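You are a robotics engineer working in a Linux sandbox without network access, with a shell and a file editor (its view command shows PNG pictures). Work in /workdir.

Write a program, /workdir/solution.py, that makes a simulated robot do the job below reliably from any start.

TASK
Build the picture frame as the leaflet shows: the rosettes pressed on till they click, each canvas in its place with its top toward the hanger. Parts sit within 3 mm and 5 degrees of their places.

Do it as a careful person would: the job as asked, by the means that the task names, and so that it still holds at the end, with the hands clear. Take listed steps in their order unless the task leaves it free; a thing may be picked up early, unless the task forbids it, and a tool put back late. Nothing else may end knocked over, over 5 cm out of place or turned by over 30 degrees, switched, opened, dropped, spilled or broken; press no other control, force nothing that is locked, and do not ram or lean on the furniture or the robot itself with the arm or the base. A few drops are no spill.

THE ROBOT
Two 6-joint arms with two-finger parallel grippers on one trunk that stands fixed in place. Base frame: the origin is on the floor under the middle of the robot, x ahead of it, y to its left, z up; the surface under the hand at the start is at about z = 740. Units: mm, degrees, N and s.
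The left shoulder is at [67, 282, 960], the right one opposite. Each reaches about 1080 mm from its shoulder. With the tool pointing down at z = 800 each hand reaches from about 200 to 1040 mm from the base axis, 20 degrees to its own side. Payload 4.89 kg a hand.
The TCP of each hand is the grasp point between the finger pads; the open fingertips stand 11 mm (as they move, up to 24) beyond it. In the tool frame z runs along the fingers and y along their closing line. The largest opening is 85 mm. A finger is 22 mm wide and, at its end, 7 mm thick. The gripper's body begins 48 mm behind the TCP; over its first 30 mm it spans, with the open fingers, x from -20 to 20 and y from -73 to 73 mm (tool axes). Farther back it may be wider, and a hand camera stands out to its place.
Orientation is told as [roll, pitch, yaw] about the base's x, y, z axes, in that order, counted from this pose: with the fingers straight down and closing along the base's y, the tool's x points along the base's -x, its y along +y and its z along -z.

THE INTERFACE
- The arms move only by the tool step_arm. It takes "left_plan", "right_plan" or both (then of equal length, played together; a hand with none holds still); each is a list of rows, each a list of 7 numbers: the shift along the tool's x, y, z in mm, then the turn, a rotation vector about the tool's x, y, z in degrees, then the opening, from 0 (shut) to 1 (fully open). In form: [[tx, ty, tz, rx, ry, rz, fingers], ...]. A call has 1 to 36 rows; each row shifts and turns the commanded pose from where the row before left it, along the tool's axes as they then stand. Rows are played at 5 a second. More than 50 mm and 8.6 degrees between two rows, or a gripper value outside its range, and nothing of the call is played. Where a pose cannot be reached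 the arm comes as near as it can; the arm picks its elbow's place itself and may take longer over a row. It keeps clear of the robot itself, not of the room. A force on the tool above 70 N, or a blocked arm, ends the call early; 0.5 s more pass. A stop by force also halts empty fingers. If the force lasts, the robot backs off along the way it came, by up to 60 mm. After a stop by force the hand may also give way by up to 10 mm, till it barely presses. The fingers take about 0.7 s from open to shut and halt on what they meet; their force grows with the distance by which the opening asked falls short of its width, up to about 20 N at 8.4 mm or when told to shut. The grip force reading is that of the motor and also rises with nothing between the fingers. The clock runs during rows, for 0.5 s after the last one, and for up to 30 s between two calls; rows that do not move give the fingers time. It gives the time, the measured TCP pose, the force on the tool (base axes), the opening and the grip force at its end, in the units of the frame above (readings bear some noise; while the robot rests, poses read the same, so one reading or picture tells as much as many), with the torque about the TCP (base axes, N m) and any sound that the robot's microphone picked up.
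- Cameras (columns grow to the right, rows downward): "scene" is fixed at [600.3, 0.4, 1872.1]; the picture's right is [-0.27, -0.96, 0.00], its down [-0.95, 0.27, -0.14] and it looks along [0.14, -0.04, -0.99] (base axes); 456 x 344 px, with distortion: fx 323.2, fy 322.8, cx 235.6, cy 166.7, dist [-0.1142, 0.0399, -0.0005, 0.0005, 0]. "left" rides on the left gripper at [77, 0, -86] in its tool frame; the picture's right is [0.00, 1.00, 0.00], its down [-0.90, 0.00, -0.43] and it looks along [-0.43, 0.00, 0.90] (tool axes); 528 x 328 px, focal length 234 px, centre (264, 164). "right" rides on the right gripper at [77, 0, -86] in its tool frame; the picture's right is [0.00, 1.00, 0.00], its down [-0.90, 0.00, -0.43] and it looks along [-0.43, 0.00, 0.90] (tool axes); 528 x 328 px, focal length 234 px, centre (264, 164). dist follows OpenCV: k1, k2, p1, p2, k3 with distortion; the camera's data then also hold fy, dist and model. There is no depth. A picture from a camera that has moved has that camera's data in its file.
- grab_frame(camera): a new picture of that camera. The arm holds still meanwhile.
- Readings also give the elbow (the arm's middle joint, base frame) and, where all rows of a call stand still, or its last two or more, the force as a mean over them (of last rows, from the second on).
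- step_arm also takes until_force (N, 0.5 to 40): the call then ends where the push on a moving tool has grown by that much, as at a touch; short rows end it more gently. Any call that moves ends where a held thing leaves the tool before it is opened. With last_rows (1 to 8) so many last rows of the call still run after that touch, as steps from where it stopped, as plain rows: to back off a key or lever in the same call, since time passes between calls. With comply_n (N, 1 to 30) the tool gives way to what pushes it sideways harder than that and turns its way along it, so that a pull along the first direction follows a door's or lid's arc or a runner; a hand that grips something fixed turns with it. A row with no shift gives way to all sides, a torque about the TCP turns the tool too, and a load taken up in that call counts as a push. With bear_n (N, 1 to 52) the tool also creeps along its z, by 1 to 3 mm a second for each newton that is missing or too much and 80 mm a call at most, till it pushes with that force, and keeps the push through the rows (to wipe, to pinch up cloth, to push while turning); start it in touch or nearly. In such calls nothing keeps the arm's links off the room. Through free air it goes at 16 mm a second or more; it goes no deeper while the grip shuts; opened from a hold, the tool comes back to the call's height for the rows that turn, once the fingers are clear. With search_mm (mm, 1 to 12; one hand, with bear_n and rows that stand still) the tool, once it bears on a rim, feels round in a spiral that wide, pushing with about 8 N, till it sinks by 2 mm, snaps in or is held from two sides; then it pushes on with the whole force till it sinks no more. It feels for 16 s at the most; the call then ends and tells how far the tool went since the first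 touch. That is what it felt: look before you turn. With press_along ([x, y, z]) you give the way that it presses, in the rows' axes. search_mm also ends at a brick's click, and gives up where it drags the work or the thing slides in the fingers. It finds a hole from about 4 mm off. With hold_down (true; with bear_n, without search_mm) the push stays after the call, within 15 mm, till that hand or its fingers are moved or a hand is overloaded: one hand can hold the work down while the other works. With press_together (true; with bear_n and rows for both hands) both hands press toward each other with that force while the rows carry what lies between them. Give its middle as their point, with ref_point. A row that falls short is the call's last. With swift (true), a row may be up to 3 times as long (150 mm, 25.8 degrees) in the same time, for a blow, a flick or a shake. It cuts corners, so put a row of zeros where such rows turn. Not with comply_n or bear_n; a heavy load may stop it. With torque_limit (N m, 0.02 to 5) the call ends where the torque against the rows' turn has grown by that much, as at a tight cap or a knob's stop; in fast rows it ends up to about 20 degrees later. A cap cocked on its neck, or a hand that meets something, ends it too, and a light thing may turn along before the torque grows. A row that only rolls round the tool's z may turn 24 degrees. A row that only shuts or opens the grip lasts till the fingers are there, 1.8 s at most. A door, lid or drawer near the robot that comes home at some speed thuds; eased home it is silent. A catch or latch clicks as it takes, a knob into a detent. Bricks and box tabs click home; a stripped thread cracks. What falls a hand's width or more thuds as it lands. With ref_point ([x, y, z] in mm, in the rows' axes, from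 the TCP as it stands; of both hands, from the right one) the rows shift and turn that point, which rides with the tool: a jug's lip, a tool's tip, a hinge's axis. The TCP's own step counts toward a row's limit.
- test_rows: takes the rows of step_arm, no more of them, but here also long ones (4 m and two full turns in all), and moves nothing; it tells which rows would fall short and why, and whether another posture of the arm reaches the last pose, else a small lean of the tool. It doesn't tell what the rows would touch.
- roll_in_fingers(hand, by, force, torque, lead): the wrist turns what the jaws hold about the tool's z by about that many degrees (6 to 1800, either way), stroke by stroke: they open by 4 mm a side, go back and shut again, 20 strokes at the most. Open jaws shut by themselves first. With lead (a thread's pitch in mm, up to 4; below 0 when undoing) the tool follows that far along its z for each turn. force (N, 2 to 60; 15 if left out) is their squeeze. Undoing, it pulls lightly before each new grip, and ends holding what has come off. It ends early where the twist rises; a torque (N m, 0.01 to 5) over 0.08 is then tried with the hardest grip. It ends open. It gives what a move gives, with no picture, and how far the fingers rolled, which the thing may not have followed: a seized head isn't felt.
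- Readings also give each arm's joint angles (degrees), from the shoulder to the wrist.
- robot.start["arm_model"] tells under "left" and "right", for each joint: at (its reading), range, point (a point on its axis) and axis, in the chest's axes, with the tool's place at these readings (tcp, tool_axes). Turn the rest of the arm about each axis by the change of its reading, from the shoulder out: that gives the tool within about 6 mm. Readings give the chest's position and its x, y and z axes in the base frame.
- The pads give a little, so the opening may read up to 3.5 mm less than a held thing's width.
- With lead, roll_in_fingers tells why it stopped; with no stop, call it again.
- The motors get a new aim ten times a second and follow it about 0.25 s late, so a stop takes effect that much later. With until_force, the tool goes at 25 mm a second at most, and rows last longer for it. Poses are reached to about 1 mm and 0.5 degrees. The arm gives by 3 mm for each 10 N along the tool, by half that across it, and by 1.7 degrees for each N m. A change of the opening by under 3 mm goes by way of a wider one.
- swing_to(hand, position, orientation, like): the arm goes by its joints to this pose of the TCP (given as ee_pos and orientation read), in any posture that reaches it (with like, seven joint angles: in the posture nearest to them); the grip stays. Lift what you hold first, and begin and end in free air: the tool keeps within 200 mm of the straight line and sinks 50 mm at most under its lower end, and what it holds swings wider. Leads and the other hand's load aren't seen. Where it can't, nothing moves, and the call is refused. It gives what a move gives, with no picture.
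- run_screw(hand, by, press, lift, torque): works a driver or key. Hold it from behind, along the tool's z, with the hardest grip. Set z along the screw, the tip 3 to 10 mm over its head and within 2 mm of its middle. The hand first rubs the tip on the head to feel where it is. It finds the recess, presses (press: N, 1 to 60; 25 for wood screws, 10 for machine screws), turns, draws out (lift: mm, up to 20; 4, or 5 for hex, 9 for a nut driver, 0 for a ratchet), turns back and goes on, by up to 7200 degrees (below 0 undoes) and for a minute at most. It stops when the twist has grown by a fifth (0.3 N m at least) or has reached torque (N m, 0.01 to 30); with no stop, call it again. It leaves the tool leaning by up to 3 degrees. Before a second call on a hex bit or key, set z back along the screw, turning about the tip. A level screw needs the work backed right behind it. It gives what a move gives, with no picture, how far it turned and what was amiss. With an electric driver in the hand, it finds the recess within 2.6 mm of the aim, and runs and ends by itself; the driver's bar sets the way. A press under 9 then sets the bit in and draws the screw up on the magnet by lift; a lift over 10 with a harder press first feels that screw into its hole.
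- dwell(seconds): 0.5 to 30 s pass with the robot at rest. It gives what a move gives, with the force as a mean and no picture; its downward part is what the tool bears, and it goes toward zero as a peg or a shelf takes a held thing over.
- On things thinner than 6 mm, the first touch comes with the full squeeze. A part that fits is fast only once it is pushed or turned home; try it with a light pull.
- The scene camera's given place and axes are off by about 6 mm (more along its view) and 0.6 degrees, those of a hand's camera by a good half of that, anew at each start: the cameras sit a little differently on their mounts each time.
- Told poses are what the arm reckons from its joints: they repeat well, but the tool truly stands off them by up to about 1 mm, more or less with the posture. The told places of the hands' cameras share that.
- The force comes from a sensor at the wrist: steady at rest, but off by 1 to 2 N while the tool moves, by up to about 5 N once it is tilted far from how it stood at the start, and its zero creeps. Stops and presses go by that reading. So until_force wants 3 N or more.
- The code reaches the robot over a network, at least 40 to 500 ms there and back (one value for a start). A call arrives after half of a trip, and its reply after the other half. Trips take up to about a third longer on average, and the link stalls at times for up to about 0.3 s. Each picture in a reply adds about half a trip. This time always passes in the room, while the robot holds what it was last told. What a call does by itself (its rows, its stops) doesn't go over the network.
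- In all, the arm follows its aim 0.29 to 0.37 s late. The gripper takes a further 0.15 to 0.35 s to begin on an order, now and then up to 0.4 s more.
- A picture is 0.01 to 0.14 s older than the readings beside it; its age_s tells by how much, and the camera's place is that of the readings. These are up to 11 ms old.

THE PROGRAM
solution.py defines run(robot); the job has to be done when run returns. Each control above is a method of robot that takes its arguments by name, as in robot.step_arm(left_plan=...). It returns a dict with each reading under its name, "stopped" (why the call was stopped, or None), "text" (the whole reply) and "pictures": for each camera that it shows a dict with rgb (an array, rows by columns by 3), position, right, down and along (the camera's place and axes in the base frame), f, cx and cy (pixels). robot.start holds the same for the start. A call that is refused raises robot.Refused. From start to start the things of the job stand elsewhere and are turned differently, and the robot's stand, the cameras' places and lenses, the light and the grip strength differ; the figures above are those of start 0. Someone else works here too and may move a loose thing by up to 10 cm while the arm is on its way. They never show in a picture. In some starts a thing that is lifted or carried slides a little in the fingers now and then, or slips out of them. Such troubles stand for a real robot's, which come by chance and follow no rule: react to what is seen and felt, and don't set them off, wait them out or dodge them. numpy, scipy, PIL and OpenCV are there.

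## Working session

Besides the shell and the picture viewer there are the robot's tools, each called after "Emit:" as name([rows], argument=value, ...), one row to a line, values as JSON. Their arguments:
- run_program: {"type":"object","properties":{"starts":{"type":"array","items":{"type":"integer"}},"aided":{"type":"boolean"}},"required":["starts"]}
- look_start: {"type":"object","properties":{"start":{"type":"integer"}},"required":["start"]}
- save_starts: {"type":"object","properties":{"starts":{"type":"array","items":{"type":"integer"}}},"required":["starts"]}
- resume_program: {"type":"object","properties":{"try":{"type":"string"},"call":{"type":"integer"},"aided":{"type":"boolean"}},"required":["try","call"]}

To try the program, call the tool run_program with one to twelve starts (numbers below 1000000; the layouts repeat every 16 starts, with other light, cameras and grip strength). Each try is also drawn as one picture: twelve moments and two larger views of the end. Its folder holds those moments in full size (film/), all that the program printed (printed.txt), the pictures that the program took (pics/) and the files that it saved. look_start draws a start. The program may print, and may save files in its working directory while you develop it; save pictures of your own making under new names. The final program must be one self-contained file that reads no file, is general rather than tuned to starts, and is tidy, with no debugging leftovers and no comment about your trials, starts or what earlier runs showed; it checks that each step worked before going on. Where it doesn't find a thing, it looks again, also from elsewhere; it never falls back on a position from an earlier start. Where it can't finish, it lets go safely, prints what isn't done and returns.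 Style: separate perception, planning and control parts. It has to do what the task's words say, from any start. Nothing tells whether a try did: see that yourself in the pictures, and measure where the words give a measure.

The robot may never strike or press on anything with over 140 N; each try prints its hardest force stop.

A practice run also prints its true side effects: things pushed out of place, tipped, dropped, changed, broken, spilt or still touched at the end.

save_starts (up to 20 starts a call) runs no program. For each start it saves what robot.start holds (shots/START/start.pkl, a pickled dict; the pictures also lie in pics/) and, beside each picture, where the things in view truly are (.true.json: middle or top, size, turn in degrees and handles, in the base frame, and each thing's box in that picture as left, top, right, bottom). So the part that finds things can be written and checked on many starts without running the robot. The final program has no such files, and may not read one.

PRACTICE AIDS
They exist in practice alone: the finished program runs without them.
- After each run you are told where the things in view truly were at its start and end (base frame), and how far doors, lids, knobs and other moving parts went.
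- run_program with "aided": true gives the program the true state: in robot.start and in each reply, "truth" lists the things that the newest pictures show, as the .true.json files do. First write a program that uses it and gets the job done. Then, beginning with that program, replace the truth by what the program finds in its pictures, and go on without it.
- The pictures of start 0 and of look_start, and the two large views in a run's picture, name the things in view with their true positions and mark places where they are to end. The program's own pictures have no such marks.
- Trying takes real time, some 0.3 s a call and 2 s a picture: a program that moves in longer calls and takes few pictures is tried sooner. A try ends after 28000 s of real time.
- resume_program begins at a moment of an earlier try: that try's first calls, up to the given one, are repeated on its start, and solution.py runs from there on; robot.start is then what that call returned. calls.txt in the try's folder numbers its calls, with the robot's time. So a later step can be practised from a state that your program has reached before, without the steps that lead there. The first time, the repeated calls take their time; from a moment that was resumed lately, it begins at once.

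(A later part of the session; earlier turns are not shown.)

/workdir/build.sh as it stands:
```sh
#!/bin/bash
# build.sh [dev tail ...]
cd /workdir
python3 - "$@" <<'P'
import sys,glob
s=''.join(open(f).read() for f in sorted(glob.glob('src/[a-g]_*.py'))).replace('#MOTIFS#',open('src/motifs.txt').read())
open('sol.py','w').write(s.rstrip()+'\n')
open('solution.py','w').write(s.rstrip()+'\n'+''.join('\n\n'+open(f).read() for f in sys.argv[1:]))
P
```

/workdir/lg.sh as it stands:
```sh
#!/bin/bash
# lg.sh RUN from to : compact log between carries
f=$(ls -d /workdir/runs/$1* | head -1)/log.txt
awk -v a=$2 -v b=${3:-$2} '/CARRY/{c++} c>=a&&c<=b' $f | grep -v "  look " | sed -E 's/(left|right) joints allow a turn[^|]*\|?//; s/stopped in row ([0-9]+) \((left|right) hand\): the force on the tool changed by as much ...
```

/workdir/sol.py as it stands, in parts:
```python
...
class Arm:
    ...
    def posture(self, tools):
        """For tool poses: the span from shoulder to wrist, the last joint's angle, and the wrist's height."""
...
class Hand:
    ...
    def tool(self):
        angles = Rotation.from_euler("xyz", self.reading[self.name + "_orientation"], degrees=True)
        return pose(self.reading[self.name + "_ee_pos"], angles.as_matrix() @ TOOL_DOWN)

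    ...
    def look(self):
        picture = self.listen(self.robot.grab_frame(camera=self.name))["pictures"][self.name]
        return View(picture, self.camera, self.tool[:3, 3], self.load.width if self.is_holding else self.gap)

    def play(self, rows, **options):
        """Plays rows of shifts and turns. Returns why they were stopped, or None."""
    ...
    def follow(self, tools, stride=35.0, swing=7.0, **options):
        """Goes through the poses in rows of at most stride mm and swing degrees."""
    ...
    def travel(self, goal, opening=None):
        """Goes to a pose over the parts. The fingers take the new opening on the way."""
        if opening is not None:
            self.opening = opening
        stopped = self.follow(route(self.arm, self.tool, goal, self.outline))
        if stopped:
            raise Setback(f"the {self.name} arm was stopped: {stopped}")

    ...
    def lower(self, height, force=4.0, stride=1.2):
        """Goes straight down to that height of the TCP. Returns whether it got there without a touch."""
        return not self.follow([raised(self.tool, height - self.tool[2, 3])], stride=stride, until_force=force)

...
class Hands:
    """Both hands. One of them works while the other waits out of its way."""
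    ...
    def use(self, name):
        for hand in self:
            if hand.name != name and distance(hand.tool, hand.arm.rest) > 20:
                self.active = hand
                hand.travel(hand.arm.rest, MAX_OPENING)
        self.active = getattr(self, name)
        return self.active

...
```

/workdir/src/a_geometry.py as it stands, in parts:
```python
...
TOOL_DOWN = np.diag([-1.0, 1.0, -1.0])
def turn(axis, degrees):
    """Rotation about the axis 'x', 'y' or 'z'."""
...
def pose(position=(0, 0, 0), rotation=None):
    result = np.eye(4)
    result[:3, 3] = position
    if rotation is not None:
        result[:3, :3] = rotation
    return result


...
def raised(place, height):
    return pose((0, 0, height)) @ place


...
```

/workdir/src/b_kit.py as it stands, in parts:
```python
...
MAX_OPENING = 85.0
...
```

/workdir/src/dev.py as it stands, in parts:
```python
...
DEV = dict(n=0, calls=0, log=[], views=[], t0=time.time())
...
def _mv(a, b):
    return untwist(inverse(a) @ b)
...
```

```bash
cd /workdir; python3 - <<'P'
import re,glob,numpy as np
sup=[];mot=[]
for f in sorted(glob.glob('runs/014*/log.txt')):
    L=open(f).read().split('\n')
    for i,l in enumerate(L):
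        if ' fitted ' in l and 'canvas' in l:
            s=float(re.search(r'sup (\S+)',l).group(1)); n=l.count(',')+1
            m=[[float(x) for x in re.search(r'\[([^\[]*)\]$',k).group(1).split()] for k in L[i+1:i+4] if ' motif ' in k][:n]
            sup.append((s,n,f[9:16],re.search(r'fitted (\w+)',l).group(1),m))
for r in sorted(sup,key=lambda r:r[0])[:14]: print(r)
a=np.array([max(x[0] for x in r[4]) for r in sup if r[4]]); b=np.array([sum(x[1] for x in r[4]) for r in sup if r[4]])
print(len(a),np.sort(a)[:10],np.median(a),np.sort(b)[:10],np.median(b))
P
cat xlib.py | head -40; cat src/exp.py
```

```text
(0.37, 3, 'start32', 'harbour', [])
(0.4, 2, 'start32', 'harbour', [])
(0.5, 2, 'start32', 'harbour', [[0.96, 0.94], [0.97, 0.95]])
(0.53, 2, 'start47', 'cat', [[0.98, 0.98], [0.99, 0.99]])
(0.55, 2, 'start30', 'sunflower', [[0.98, 0.99], [0.97, 0.99]])
(0.55, 3, 'start32', 'harbour', [[0.96, 0.94], [0.94, 0.93], [0.93, 0.91]])
(0.56, 2, 'start40', 'sunflower', [[0.98, 0.99], [0.96, 0.99]])
(0.57, 1, 'start41', 'poppy', [[0.95, 0.96]])
(0.57, 1, 'start47', 'harbour', [[0.92, 0.9]])
(0.58, 2, 'start32', 'sunflower', [[0.99, 1.0], [0.97, 0.99]])
(0.59, 2, 'start28', 'sunflower', [[0.98, 0.99], [0.96, 0.99]])
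(0.6, 2, 'start34', 'cat', [[0.96, 0.98], [0.95, 0.97]])
(0.61, 2, 'start28', 'hill', [[0.95, 0.98], [0.94, 0.97]])
(0.61, 1, 'start32', 'harbour', [[0.95, 0.91]])
141 [0.86 0.87 0.88 0.92 0.94 0.94 0.95 0.95 0.95 0.95] 0.97 [0.57 0.67 0.72 0.72 0.73 0.76 0.76 0.76 0.77 0.77] 0.99
import numpy as np, pickle, time
from scipy.spatial.transform import Rotation as Rot
R0=np.diag([-1.,1,-1])
def ori(roll=0,pitch=0,yaw=0): return Rot.from_euler('xyz',[roll,pitch,yaw],degrees=True).as_matrix()@R0
class X:
    def __init__(s,robot):
        s.r=robot; s.last=robot.start; s.open={'left':1.,'right':1.}; s.n=0; s.store=[]
    def pose(s,h): return np.array(s.last[h+'_ee_pos'],float), ori(*s.last[h+'_orientation'])
    def move(s,h,p,R,op=None,step=40,rstep=8,hold=0,**kw):
        p0,Ra=s.pose(h); p=np.array(p,float)
        if op is not None: s.open[h]=op
        rv=Rot.from_matrix(Ra.T@R).as_rotvec()
        n=int(max(1,np.ceil(np.linalg.norm(p-p0)/step),np.ceil(np.degrees(np.linalg.norm(rv))/rstep)))
        rows=[];Rc=Ra
        for i in range(n):
            rows.append([*map(float,Rc.T@((p-p0)/n)),*map(float,np.degrees(rv)/n),s.open[h]])
            Rc=Rc@Rot.from_rotvec(rv/n).as_matrix()
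        rows+= [[0,0,0,0,0,0,s.open[h]]]*hold
        for i in range(0,len(rows),36):
            s.last=s.r.step_arm(**{h+'_plan':rows[i:i+36]},**kw)
        q,Rq=s.pose(h)
        print(h,'->',p.round(1),'err',(q-p).round(1),'rot',np.degrees(Rot.from_matrix(R.T@Rq).as_rotvec()).round(2),'stop',s.last['stopped'],'F',s.last[h+'_force'],'gap',s.last[h+'_finger_gap'],'t',s.last['clock'],list(s.last.get('pictures',{})))
        return s.last
    def snap(s,h,name):
        r=s.r.grab_frame(camera=h)
        pic=r['pictures'][h]
        pickle.dump({'pic':pic,'read':{k:v for k,v in s.last.items() if k!='pictures'},'reply':{k:v for k,v in r.items() if k!='pictures'}},open(f'{name}.pkl','wb'))
        return pic
    def look(s,h,target,dist,R,name):
        along=R@np.array([-0.43,0,0.903]); cam=np.array(target,float)-along*dist
        s.move(h,cam-R@np.array([77,0,-86.]),R,hold=1)
        return s.snap(h,name)
def ik(h,p,R):
    """returns (stretch mm, joints)"""
    sg=1 if h=='left' else -1
    s=np.array([60,420*sg,960.]); a=R[:,2]
    w=np.array(p,float)-242*a-s
    r=np.hypot(w[0],w[1]); 
    phi=np.arctan2(w[1],w[0])+sg*np.arcsin(133.3/r)
    u=np.array([np.cos(phi),np.sin(phi),0]); n=np.array([-np.sin(phi),np.cos(phi),0])
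def _hand(robot, name):
    robot.start = dict(robot.start); robot.start.setdefault('arm_model', {'left': {'point': [[60, 420, 0]]}, 'right': {'point': [[60, -420, 0]]}})
    h = Hand(robot, name); h.opening = 0; return h
def _run(robot):
    name = 'left' if robot.start['left_finger_gap'] < 40 else 'right'
    h = _hand(robot, name); T0 = raised(h.tool, 1); out = []
    rail = name == 'left'
    offs = [(d, 0) for d in (0, .6, 1.2, 1.8, 2.4, -.6, -1.2, -1.8, -2.4)] + [(0, d) for d in (.6, 1.2, 1.8, 2.4, -.6, -1.2, -1.8, -2.4)]
    for dx, dy in offs:
        t = time.time()
        g = pose((dx, dy, 0)) @ T0
        h.follow([raised(g, 2) @ twist(h.WIGGLE), raised(g, 1), g])
        a = h.tool
        st = h.follow([raised(h.tool, -9 if rail else -7.5)], stride=1.0, until_force=3)
        out.append(f"{(a[:3,3]-T0[:3,3]).round(1)} yaw{_mv(T0,a)[5]:.1f} -> {(h.tool[:3,3]-T0[:3,3]).round(1)} F{h.force} {'STOP' if st else ''} {'snap' if 'snap' in h.reading['text'] else ''} {time.time()-t:.1f}s")
        h.follow([raised(h.tool, T0[2, 3] - h.tool[2, 3])], stride=4)
    g = pose((2.5, 1.5, -2.5)) @ T0
    h.follow([raised(g, 2), g])
    t = time.time()
    h.play([np.zeros(6)] * 5, bear_n=10, search_mm=4, press_along=list(map(float, -h.tool[2, :3])))
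    out.append(f"search {(h.tool[:3,3]-T0[:3,3]).round(1)} F{h.force} {time.time()-t:.1f}s " + DEV['log'][-1][-400:])
    t = time.time(); h.look(); out.append(f'look {time.time()-t:.1f}s')
    print('\n'.join(out))
```

```bash
cd /workdir; cat > src/exp.py <<'P'
def _run(robot):
    hands = Hands(robot); rng = np.random.default_rng(1); out = []
    mode = int(round(robot.start['left_ee_pos'][0] * 10)) 
    h = hands.use('right'); G0 = pose((813, -69, 835), TOOL_DOWN)
    h.travel(G0, 8.0)
    def row(shift): return np.r_[np.asarray(shift, float) @ h.tool[:3, :3], 0, 0, 0]
    y0 = h.tool[:3, 3].copy(); seq = []
    for k in range(30):
        h.play([row((0, 0.25 if k < 15 else -0.25, 0))]); seq.append((h.tool[:3, 3] - y0).round(1)[:2].tolist())
    out.append(f'ramp {seq}')
    for var in range(4):
        res = []
        for t in range(8):
            goal = pose((*rng.uniform(-3, 3, 2), 0)) @ G0
            h.follow([raised(pose((*rng.uniform(-1, 1, 2), 0)) @ goal, 17)], stride=14)
            h.follow([goal], stride=5, until_force=8)
            errs = [(h.tool - goal)[:2, 3]]
            for k in range(3):
                e = (h.tool - goal)[:3, 3]; aim = pose(-(0.8 if var == 0 else 1.0) * e) @ h.tool
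                if var == 0: path = [pose((0, 1.5, 3)) @ aim, raised(aim, 1.5), aim]
                if var == 1: path = [pose((0, 5, 5)) @ aim, pose((0, 2, 3)) @ aim, pose((0, 0, 1.5)) @ aim, aim]
                if var == 2: path = [pose((0, y, z)) @ aim for y, z in ((4, 5), (-3, 4), (2, 3), (-1.2, 2), (0.6, 1), (0, 0))]
                if var == 3: path = [pose((0, y, z)) @ aim for y, z in ((4, 6), (3, 5), (2.2, 4), (1.4, 3), (0.7, 2), (0, 1), (0, 0))]
                h.follow(path); errs.append((h.tool - goal)[:2, 3])
            h.lower(goal[2, 3] - 11); errs.append((h.tool - goal)[:2, 3])
            res.append(np.array(errs))
        res = np.array(res)
        out.append(f'var {var} rms x {np.sqrt((res[..., 0] ** 2).mean(0))} y {np.sqrt((res[..., 1] ** 2).mean(0))} drift {(res[:, 4] - res[:, 3]).mean(0)} {(res[:, 4] - res[:, 3]).std(0)}')
        out.append('  y ' + ' | '.join(' '.join(f'{v:.1f}' for v in r[:, 1]) for r in res))
    # hand-over poses
    h.travel(h.arm.rest, MAX_OPENING)
    L, R = hands.left, hands.right
    for xs, z in ((28, 830), (20, 830)):
        tl = pose((720 + xs, 0, z)) @ pose(rotation=turn('x', -45) @ TOOL_DOWN) @ pose((0, 0, -20))
        tr = pose((720 - xs, 0, z)) @ pose(rotation=turn('x', 45) @ TOOL_DOWN) @ pose((0, 0, -20))
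        out.append(f'posture {np.array(L.arm.posture(tl))} {np.array(R.arm.posture(tr))}')
        L.opening, R.opening = 12.0, 30.0
        a = L.follow([tl @ pose((0, 0, -70)), tl]); b = R.follow([tr @ pose((0, 0, -70))]); c = R.follow([tr], stride=8, until_force=8)
        out.append(f'handover {xs} {a} {b} {c} {_mv(tl, L.tool)} {_mv(tr, R.tool)} ' + DEV['log'][-1][-300:])
        L.look(); R.look()
        L.follow([tl @ pose((0, 0, -70))]); R.follow([tr @ pose((0, 0, -70))])
    print('\n'.join(out))
P
./build.sh src/dev.py src/exp.py
```

```text
(no output)
```

Emit:
run_program(starts=[28,37])

```text
start 28: the program ran to its end; ended at 448 s after 239 calls; force stops 0; side effects: none; picture: runs/015_start28/film.png
truly, at the start (base frame, mm): backing board middle [866.0, 43.0, 754.0], turned -89.0 degrees; long frame rail middle [652.0, 0.0, 747.0], turned -93.0 degrees; short frame rail middle [871.0, -146.0, 747.0], turned -10.0 degrees; long frame rail middle [718.0, 18.0, 747.0], turned -96.0 degrees; short frame rail middle [932.0, -208.0, 747.0], turned -5.0 degrees; long divider middle [1004.0, 120.0, 746.0], turned -92.0 degrees; short divider middle [809.0, -276.0, 746.0], turned 79.0 degrees; short divider middle [904.0, -297.0, 746.0], turned 135.0 degrees; small hill canvas middle [844.0, 439.0, 749.0], turned 63.0 degrees; small palm canvas middle [916.0, 260.0, 749.0], turned 95.0 degrees; small sunflower canvas middle [836.0, 284.0, 749.0], turned -68.0 degrees; small harbour canvas middle [955.0, 405.0, 749.0], turned 34.0 degrees; small cat canvas middle [700.0, 394.0, 749.0], turned -90.0 degrees; small poppy canvas middle [693.0, 263.0, 749.0], turned 100.0 degrees; corner rosette middle [850.0, -435.0, 747.0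], turned 44.0 degrees; corner rosette middle [729.0, -163.0, 747.0], turned 52.0 degrees
truly, at the end (base frame, mm): backing board middle [866.0, 43.0, 754.0], turned -89.0 degrees; long frame rail middle [652.0, 0.0, 747.0], turned -93.0 degrees; short frame rail middle [871.0, -146.0, 747.0], turned -10.0 degrees; long frame rail middle [718.0, 18.0, 747.0], turned -96.0 degrees; short frame rail middle [932.0, -208.0, 747.0], turned -5.0 degrees; long divider middle [1004.0, 120.0, 746.0], turned -92.0 degrees; short divider middle [809.0, -276.0, 746.0], turned 79.0 degrees; short divider middle [904.0, -297.0, 746.0], turned 135.0 degrees; small hill canvas middle [844.0, 439.0, 749.0], turned 63.0 degrees; small palm canvas middle [916.0, 260.0, 749.0], turned 95.0 degrees; small sunflower canvas middle [836.0, 284.0, 749.0], turned -68.0 degrees; small harbour canvas middle [955.0, 405.0, 749.0], turned 34.0 degrees; small cat canvas middle [700.0, 394.0, 749.0], turned -90.0 degrees; small poppy canvas middle [693.0, 263.0, 749.0], turned 100.0 degrees; corner rosette middle [850.0, -435.0, 747.0], turned 44.0 degrees; corner rosette middle [729.0, -163.0, 747.0], turned 52.0 degrees
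ramp [[0.0, -0.1], [0.0, -0.1], [0.5, 0.9], [0.5, 0.8], [0.5, 0.8], [0.5, 0.8], [0.5, 0.8], [0.8, 2.0], [0.8, 2.0], [0.8, 2.0], [-0.1, 2.2], [-0.1, 2.1], [0.1, 3.1], [0.1, 2.9], [0.1, 2.9], [0.1, 2.9], [0.1, 2.9], [0.1, 2.9], [0.1, 2.9], [-0.3, 1.8], [-0.3, 1.9], [-0.3, 1.9], [-0.3, 1.9], [0.7, 1.4], [0.7, 1.4], [0.5, 0.5], [0.5, 0.6], [0.5, 0.6], [0.5, 0.6], [0.5, 0.6]]
var 0 rms x [0.37 0.45 0.35 0.23 0.27] y [0.33 0.26 0.19 0.17 0.1 ] drift [-0.    0.05] [0.23 0.15]
  y -0.2 0.5 -0.0 -0.0 -0.1 | -0.2 -0.4 0.2 0.2 0.1 | -0.5 -0.1 -0.1 -0.2 0.0 | -0.5 0.3 -0.0 -0.0 0.2 | -0.0 -0.0 0.2 -0.3 -0.1 | 0.1 0.1 -0.3 0.2 0.0 | 0.2 0.1 0.1 0.1 0.2 | 0.5 -0.0 0.4 -0.1 -0.0
var 1 rms x [0.45 0.42 0.4  0.44 0.37] y [0.42 0.32 0.5  0.46 0.43] drift [ 0.02 -0.05] [0.19 0.15]
  y 0.6 -0.4 0.3 -0.3 -0.3 | -0.4 0.4 -0.3 0.1 0.1 | -0.5 0.4 -0.5 0.8 0.7 | 0.5 0.3 -1.1 0.8 0.5 | -0.3 0.2 0.6 -0.4 -0.6 | 0.3 -0.3 -0.1 -0.3 -0.4 | 0.0 -0.2 0.1 0.1 0.2 | 0.4 -0.2 -0.2 -0.1 0.1
var 2 rms x [0.36 0.33 0.24 0.28 0.25] y [0.47 0.58 0.31 0.31 0.34] drift [-0.11 -0.14] [0.2  0.24]
  y -0.2 0.8 -0.3 0.1 0.3 | 0.1 0.5 -0.4 0.0 -0.1 | 0.8 -0.1 -0.2 0.5 -0.1 | -0.7 0.6 -0.4 -0.2 -0.2 | -0.2 0.3 0.2 -0.5 -0.4 | 0.1 0.3 -0.5 0.2 -0.1 | -0.7 1.1 -0.0 -0.4 -0.7 | 0.3 -0.1 0.2 -0.2 -0.3
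var 3 rms x [0.32 0.32 0.39 0.22 0.41] y [0.31 0.32 0.29 0.31 0.24] drift [0.   0.04] [0.25 0.16]
  y 0.5 -0.1 -0.2 0.0 -0.1 | -0.2 -0.2 0.4 -0.5 -0.3 | -0.4 0.1 0.0 0.1 0.1 | -0.1 -0.1 0.0 -0.4 -0.5 | -0.5 0.2 -0.3 0.3 0.2 | 0.1 0.1 -0.0 -0.3 -0.0 | 0.1 -0.7 -0.0 -0.1 0.1 | -0.3 0.4 -0.6 0.4 0.3
posture [ 617.4   -11.62 1001.06] [563.88  12.59 999.9 ]
handover 28 None None None [-0.2   0.64  0.7   0.    0.    0.  ] [-0.6  -0.14 -0.36  0.   -0.35  0.07] [228]    step right 9 {'until_force': 8} t 434.4 [692.6, -14.5, 844.3] [45.0, -0.2, -0.3] F [1.7, 1.3, -2.5] M [0.15, 0.16, 0.14] gap 30.4 right joints allow a turn about the tool's z of: [160.0, -180.0]
posture [ 609.73  -11.75 1000.91] [ 571.5    12.44 1000.08]
handover 20 None None None [-0.4   0.42 -0.36 -0.1   0.07 -0.07] [-0.4   1.2  -0.15  0.4  -0.07 -0.21] [235]    step right 9 {'until_force': 8} t 444.1 [700.4, -13.4, 845.1] [44.6, -0.2, 0.1] F [1.6, 1.3, -2.4] M [0.15, 0.18, 0.1] gap 30.4 right joints allow a turn about the tool's z of: [160.0, -180.0]
calls 239 views 4 real 442s (steps 437 pics 5 cpu 2 mem 104)

start 37: the program ran to its end; ended at 398 s after 239 calls; force stops 0; side effects: none; picture: runs/015_start37/film.png
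truly, at the start (base frame, mm): backing board middle [844.0, -28.0, 754.0], turned -88.0 degrees; long frame rail middle [651.0, -118.0, 747.0], turned -89.0 degrees; short frame rail middle [699.0, -363.0, 747.0], turned 71.0 degrees; long frame rail middle [707.0, -58.0, 747.0], turned -89.0 degrees; short frame rail middle [885.0, -279.0, 747.0], turned -12.0 degrees; long divider middle [990.0, -104.0, 746.0], turned 81.0 degrees; short divider middle [1019.0, -302.0, 746.0], turned 108.0 degrees; short divider middle [1006.0, -440.0, 746.0], turned 80.0 degrees; small hill canvas middle [925.0, 383.0, 749.0], turned 161.0 degrees; small palm canvas middle [663.0, 145.0, 749.0], turned 11.0 degrees; small sunflower canvas middle [990.0, 135.0, 749.0], turned -94.0 degrees; small harbour canvas middle [961.0, 280.0, 749.0], turned -91.0 degrees; small cat canvas middle [876.0, 201.0, 749.0], turned 110.0 degrees; small poppy canvas middle [693.0, 259.0, 749.0], turned 151.0 degrees; corner rosette middle [773.0, -401.0, 747.0], turned 89.0 degrees; corner rosette middle [768.0, -543.0, 747.0], turned -170.0 degrees
truly, at the end (base frame, mm): backing board middle [844.0, -28.0, 754.0], turned -88.0 degrees; long frame rail middle [651.0, -118.0, 747.0], turned -89.0 degrees; short frame rail middle [699.0, -363.0, 747.0], turned 71.0 degrees; long frame rail middle [707.0, -58.0, 747.0], turned -89.0 degrees; short frame rail middle [885.0, -279.0, 747.0], turned -12.0 degrees; long divider middle [990.0, -104.0, 746.0], turned 81.0 degrees; short divider middle [1019.0, -302.0, 746.0], turned 108.0 degrees; short divider middle [1006.0, -440.0, 746.0], turned 80.0 degrees; small hill canvas middle [925.0, 383.0, 749.0], turned 161.0 degrees; small palm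 canvas middle [663.0, 145.0, 749.0], turned 11.0 degrees; small sunflower canvas middle [990.0, 135.0, 749.0], turned -94.0 degrees; small harbour canvas middle [961.0, 280.0, 749.0], turned -91.0 degrees; small cat canvas middle [876.0, 201.0, 749.0], turned 110.0 degrees; small poppy canvas middle [693.0, 259.0, 749.0], turned 151.0 degrees; corner rosette middle [773.0, -401.0, 747.0], turned 89.0 degrees; corner rosette middle [768.0, -543.0, 747.0], turned -170.0 degrees
ramp [[0.0, -0.2], [0.0, -0.2], [-0.1, -0.2], [0.0, -0.2], [-0.6, 0.6], [-0.5, 0.5], [0.7, 1.0], [0.7, 1.0], [0.7, 1.0], [0.2, 2.1], [0.2, 2.0], [0.2, 2.0], [0.2, 2.0], [0.2, 2.0], [-0.3, 2.8], [-0.3, 2.7], [0.4, 1.8], [0.3, 1.9], [0.3, 1.9], [0.3, 1.9], [0.3, 1.9], [0.5, 1.0], [0.5, 1.1], [0.5, 1.1], [0.5, 1.1], [0.5, 1.1], [0.0, -0.2], [-0.1, -0.2], [-0.1, -0.2], [-0.1, -0.2]]
var 0 rms x [0.51 0.42 0.36 0.38 0.39] y [0.32 0.32 0.33 0.35 0.45] drift [-0.03 -0.09] [0.27 0.18]
  y -0.3 -0.2 -0.2 0.1 0.3 | 0.2 -0.2 0.3 0.1 -0.0 | 0.5 -0.4 0.5 -0.4 -0.6 | -0.3 -0.0 0.1 -0.1 -0.0 | 0.4 0.1 -0.2 0.3 0.2 | -0.1 0.1 0.1 0.1 -0.3 | -0.2 0.8 0.7 -0.8 -1.0 | 0.3 -0.1 -0.0 -0.0 -0.0
var 1 rms x [0.33 0.59 0.57 0.41 0.52] y [0.52 0.37 0.51 0.32 0.31] drift [ 0.04 -0.04] [0.19 0.17]
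  y -0.4 -0.2 0.4 -0.2 -0.1 | 1.3 -0.9 0.4 0.4 0.3 | -0.2 0.2 -0.2 0.6 0.7 | -0.2 -0.2 0.4 0.3 0.2 | 0.1 -0.2 0.1 0.2 0.4 | -0.0 0.2 -0.0 0.1 -0.0 | 0.0 -0.2 0.3 -0.1 -0.1 | 0.5 0.4 -1.1 0.4 -0.0
var 2 rms x [0.32 0.25 0.2  0.25 0.32] y [0.42 0.42 0.48 0.45 0.47] drift [ 0.08 -0.09] [0.19 0.11]
  y -0.7 0.4 -0.4 -0.4 -0.4 | -0.1 0.2 -0.1 0.6 0.5 | -0.5 0.8 0.2 -0.8 -0.8 | 0.5 0.1 -0.9 -0.0 -0.1 | -0.5 0.7 -0.9 0.4 0.4 | 0.2 -0.2 0.0 -0.3 -0.3 | 0.4 0.2 -0.0 -0.3 -0.5 | -0.0 -0.1 -0.2 -0.0 -0.3
var 3 rms x [0.37 0.26 0.19 0.15 0.44] y [0.61 0.29 0.3  0.29 0.28] drift [-0.06 -0.14] [0.43 0.15]
  y -0.1 -0.2 0.1 0.4 0.5 | -0.1 0.3 0.1 0.2 -0.1 | -0.9 -0.3 0.5 0.0 0.0 | -0.6 0.3 -0.2 0.2 0.1 | -0.1 -0.3 0.2 0.1 0.0 | -1.0 0.3 0.3 -0.0 -0.4 | -0.8 0.3 -0.0 0.5 0.4 | -0.4 0.4 -0.5 0.4 0.2
posture [ 617.37  -11.61 1001.08] [563.92  12.6  999.89]
handover 28 None None None [-1.6   2.05  1.12 -0.5   0.07 -0.35] [-1.3  -0.14 -0.65 -0.3  -0.14 -0.  ] [228]    step right 9 {'until_force': 8} t 387.2 [693.3, -14.7, 844.5] [45.3, -0.1, -0.1] F [0.1, -0.1, -1.2] M [0.16, -0.01, 0.08] gap 30.1 right joints allow a turn about the tool's z of: [160.0, -180.0]
posture [ 609.7   -11.74 1000.92] [ 571.54   12.45 1000.06]
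handover 20 None None None [ 0.2  -0.42 -0.22 -0.1  -0.14 -0.14] [ 0.2  -0.64 -0.44  0.3  -0.14 -0.14] [235]    step right 9 {'until_force': 8} t 395.6 [699.8, -14.9, 844.0] [44.7, -0.2, 0.0] F [0.1, 0.5, -1.2] M [0.09, 0.01, 0.06] gap 30.1 right joints allow a turn about the tool's z of: [160.0, -180.0]
calls 239 views 4 real 410s (steps 405 pics 4 cpu 2 mem 104)
```

```bash
cd /workdir; W=120 ./lg.sh 014_start37 12 | grep -E "miss|touch|uf4" | cut -d' ' -f2-; W=120 ./lg.sh 014_start29 14 | grep -E "miss|touch|uf4" | cut -d' ' -f2- | head -12; python3 - <<'P'
import re,glob,numpy as np
T={}
for f in sorted(glob.glob('/workdir/runs/014*/log.txt')):
    for b in open(f).read().split('CARRY ')[1:]:
        k=b.split(' [')[0]
        for m in re.finditer(r'touch (\S+) (\S+)',b):
            try: T.setdefault(k,[]).append((float(m.group(1)),float(m.group(2))))
            except: pass
            break
for k,v in T.items(): v=np.array(v); print(k,len(v),v.mean(0).round(2),v.std(0).round(2))
P
```

```text
miss [-0.01 -0.45 0.18] 0.13
miss [-0.01 0.75 -0.12] 0.13
miss [-0.11 -0.45 0.38] 0.13
17 {uf4.0} t 454.8 [813.4,-70.4,782.5] [0.0,-0.1,2.6] F [0.2,-0.2,0.5] M [0.01,0.05,0.0] gap 8.0 TOUCH@11
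touch 0.56 -0.57 next [-0.1 0.1]
miss [0.51 0.17 0.14] 0.09
miss [-0.49 0.27 0.64] 0.09
miss [ 0.31 0.67 -0.46] 0.09
miss [-0.19 -0.63 0.04] 0.09
miss [-0.39 0.37 0.44] 0.09
17 {uf4.0} t 466.7 [812.8,-69.1,782.3] [-0.3,-0.7,2.6] F [-0.4,-0.2,0.6] M [0.04,-0.03,0.01] gap 8.0 TOUCH@13
touch 0.44 0.85 next [-0.2 0. ]
miss [ 0.29 -0.48 0.33] 0.39
miss [ 0.29 -0.18 0.03] 0.39
miss [ 0.29 -0.28 0.33] 0.39
miss [-0.21 0.62 0.43] 0.39
miss [-0.01 -0.38 -0.27] 0.39
17 {uf4.0} t 479.4 [812.7,-70.3,779.0] [-0.5,-0.2,3.1] F [0.0,-0.3,0.3] M [0.04,0.02,0.0] gap 8.0 TOUCH@16
touch -0.43 -0.47 next [0. 0.1]
3 {uf4.0} t 483.6 [813.0,-68.9,776.1] [-0.2,-0.1,2.8] F [0.3,-0.8,0.9] M [0.02,0.03,-0.03] gap 8.0 TOUCH@3
miss [-0.63 -0.57 0.54] 0.21
miss [0.92 0.13 0. ] 0.21
miss [-0.58 -0.27 -0.3 ] 0.21
miss [ 0.02 0.33 -1.7 ] 0.21
15 {uf4.0} t 663.7 [836.1,24.5,784.8] [-0.1,-3.6,0.1] F [-0.7,-0.1,0.7] M [0.0,-0.14,0.0] gap 8.1 TOUCH@11
touch 0.08 0.93 next [ 0. -0.1]
miss [ 0.06 -0.47 0.23] 0.21
miss [ 0.06 -0.37 0.23] 0.21
17 {uf4.0} t 675.2 [836.5,23.5,784.6] [-0.1,-3.7,0.1] F [-0.4,-0.1,1.1] M [0.02,-0.08,0.0] gap 8.1 TOUCH@12
touch 0.18 -0.18 next [-0.4 0. ]
miss [ 0.27 -0.32 -0.16] 0.29
miss [-0.63 0.58 0.24] 0.29
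long rail 24 [-0.18  0.07] [0.57 0.31]
short rail 24 [ 0.05 -0.09] [0.34 0.24]
rosette 48 [0.09 0.01] [0.31 0.29]
long divider 12 [0.17 0.09] [0.39 0.29]
short divider 26 [0.25 0.08] [0.28 0.31]
```

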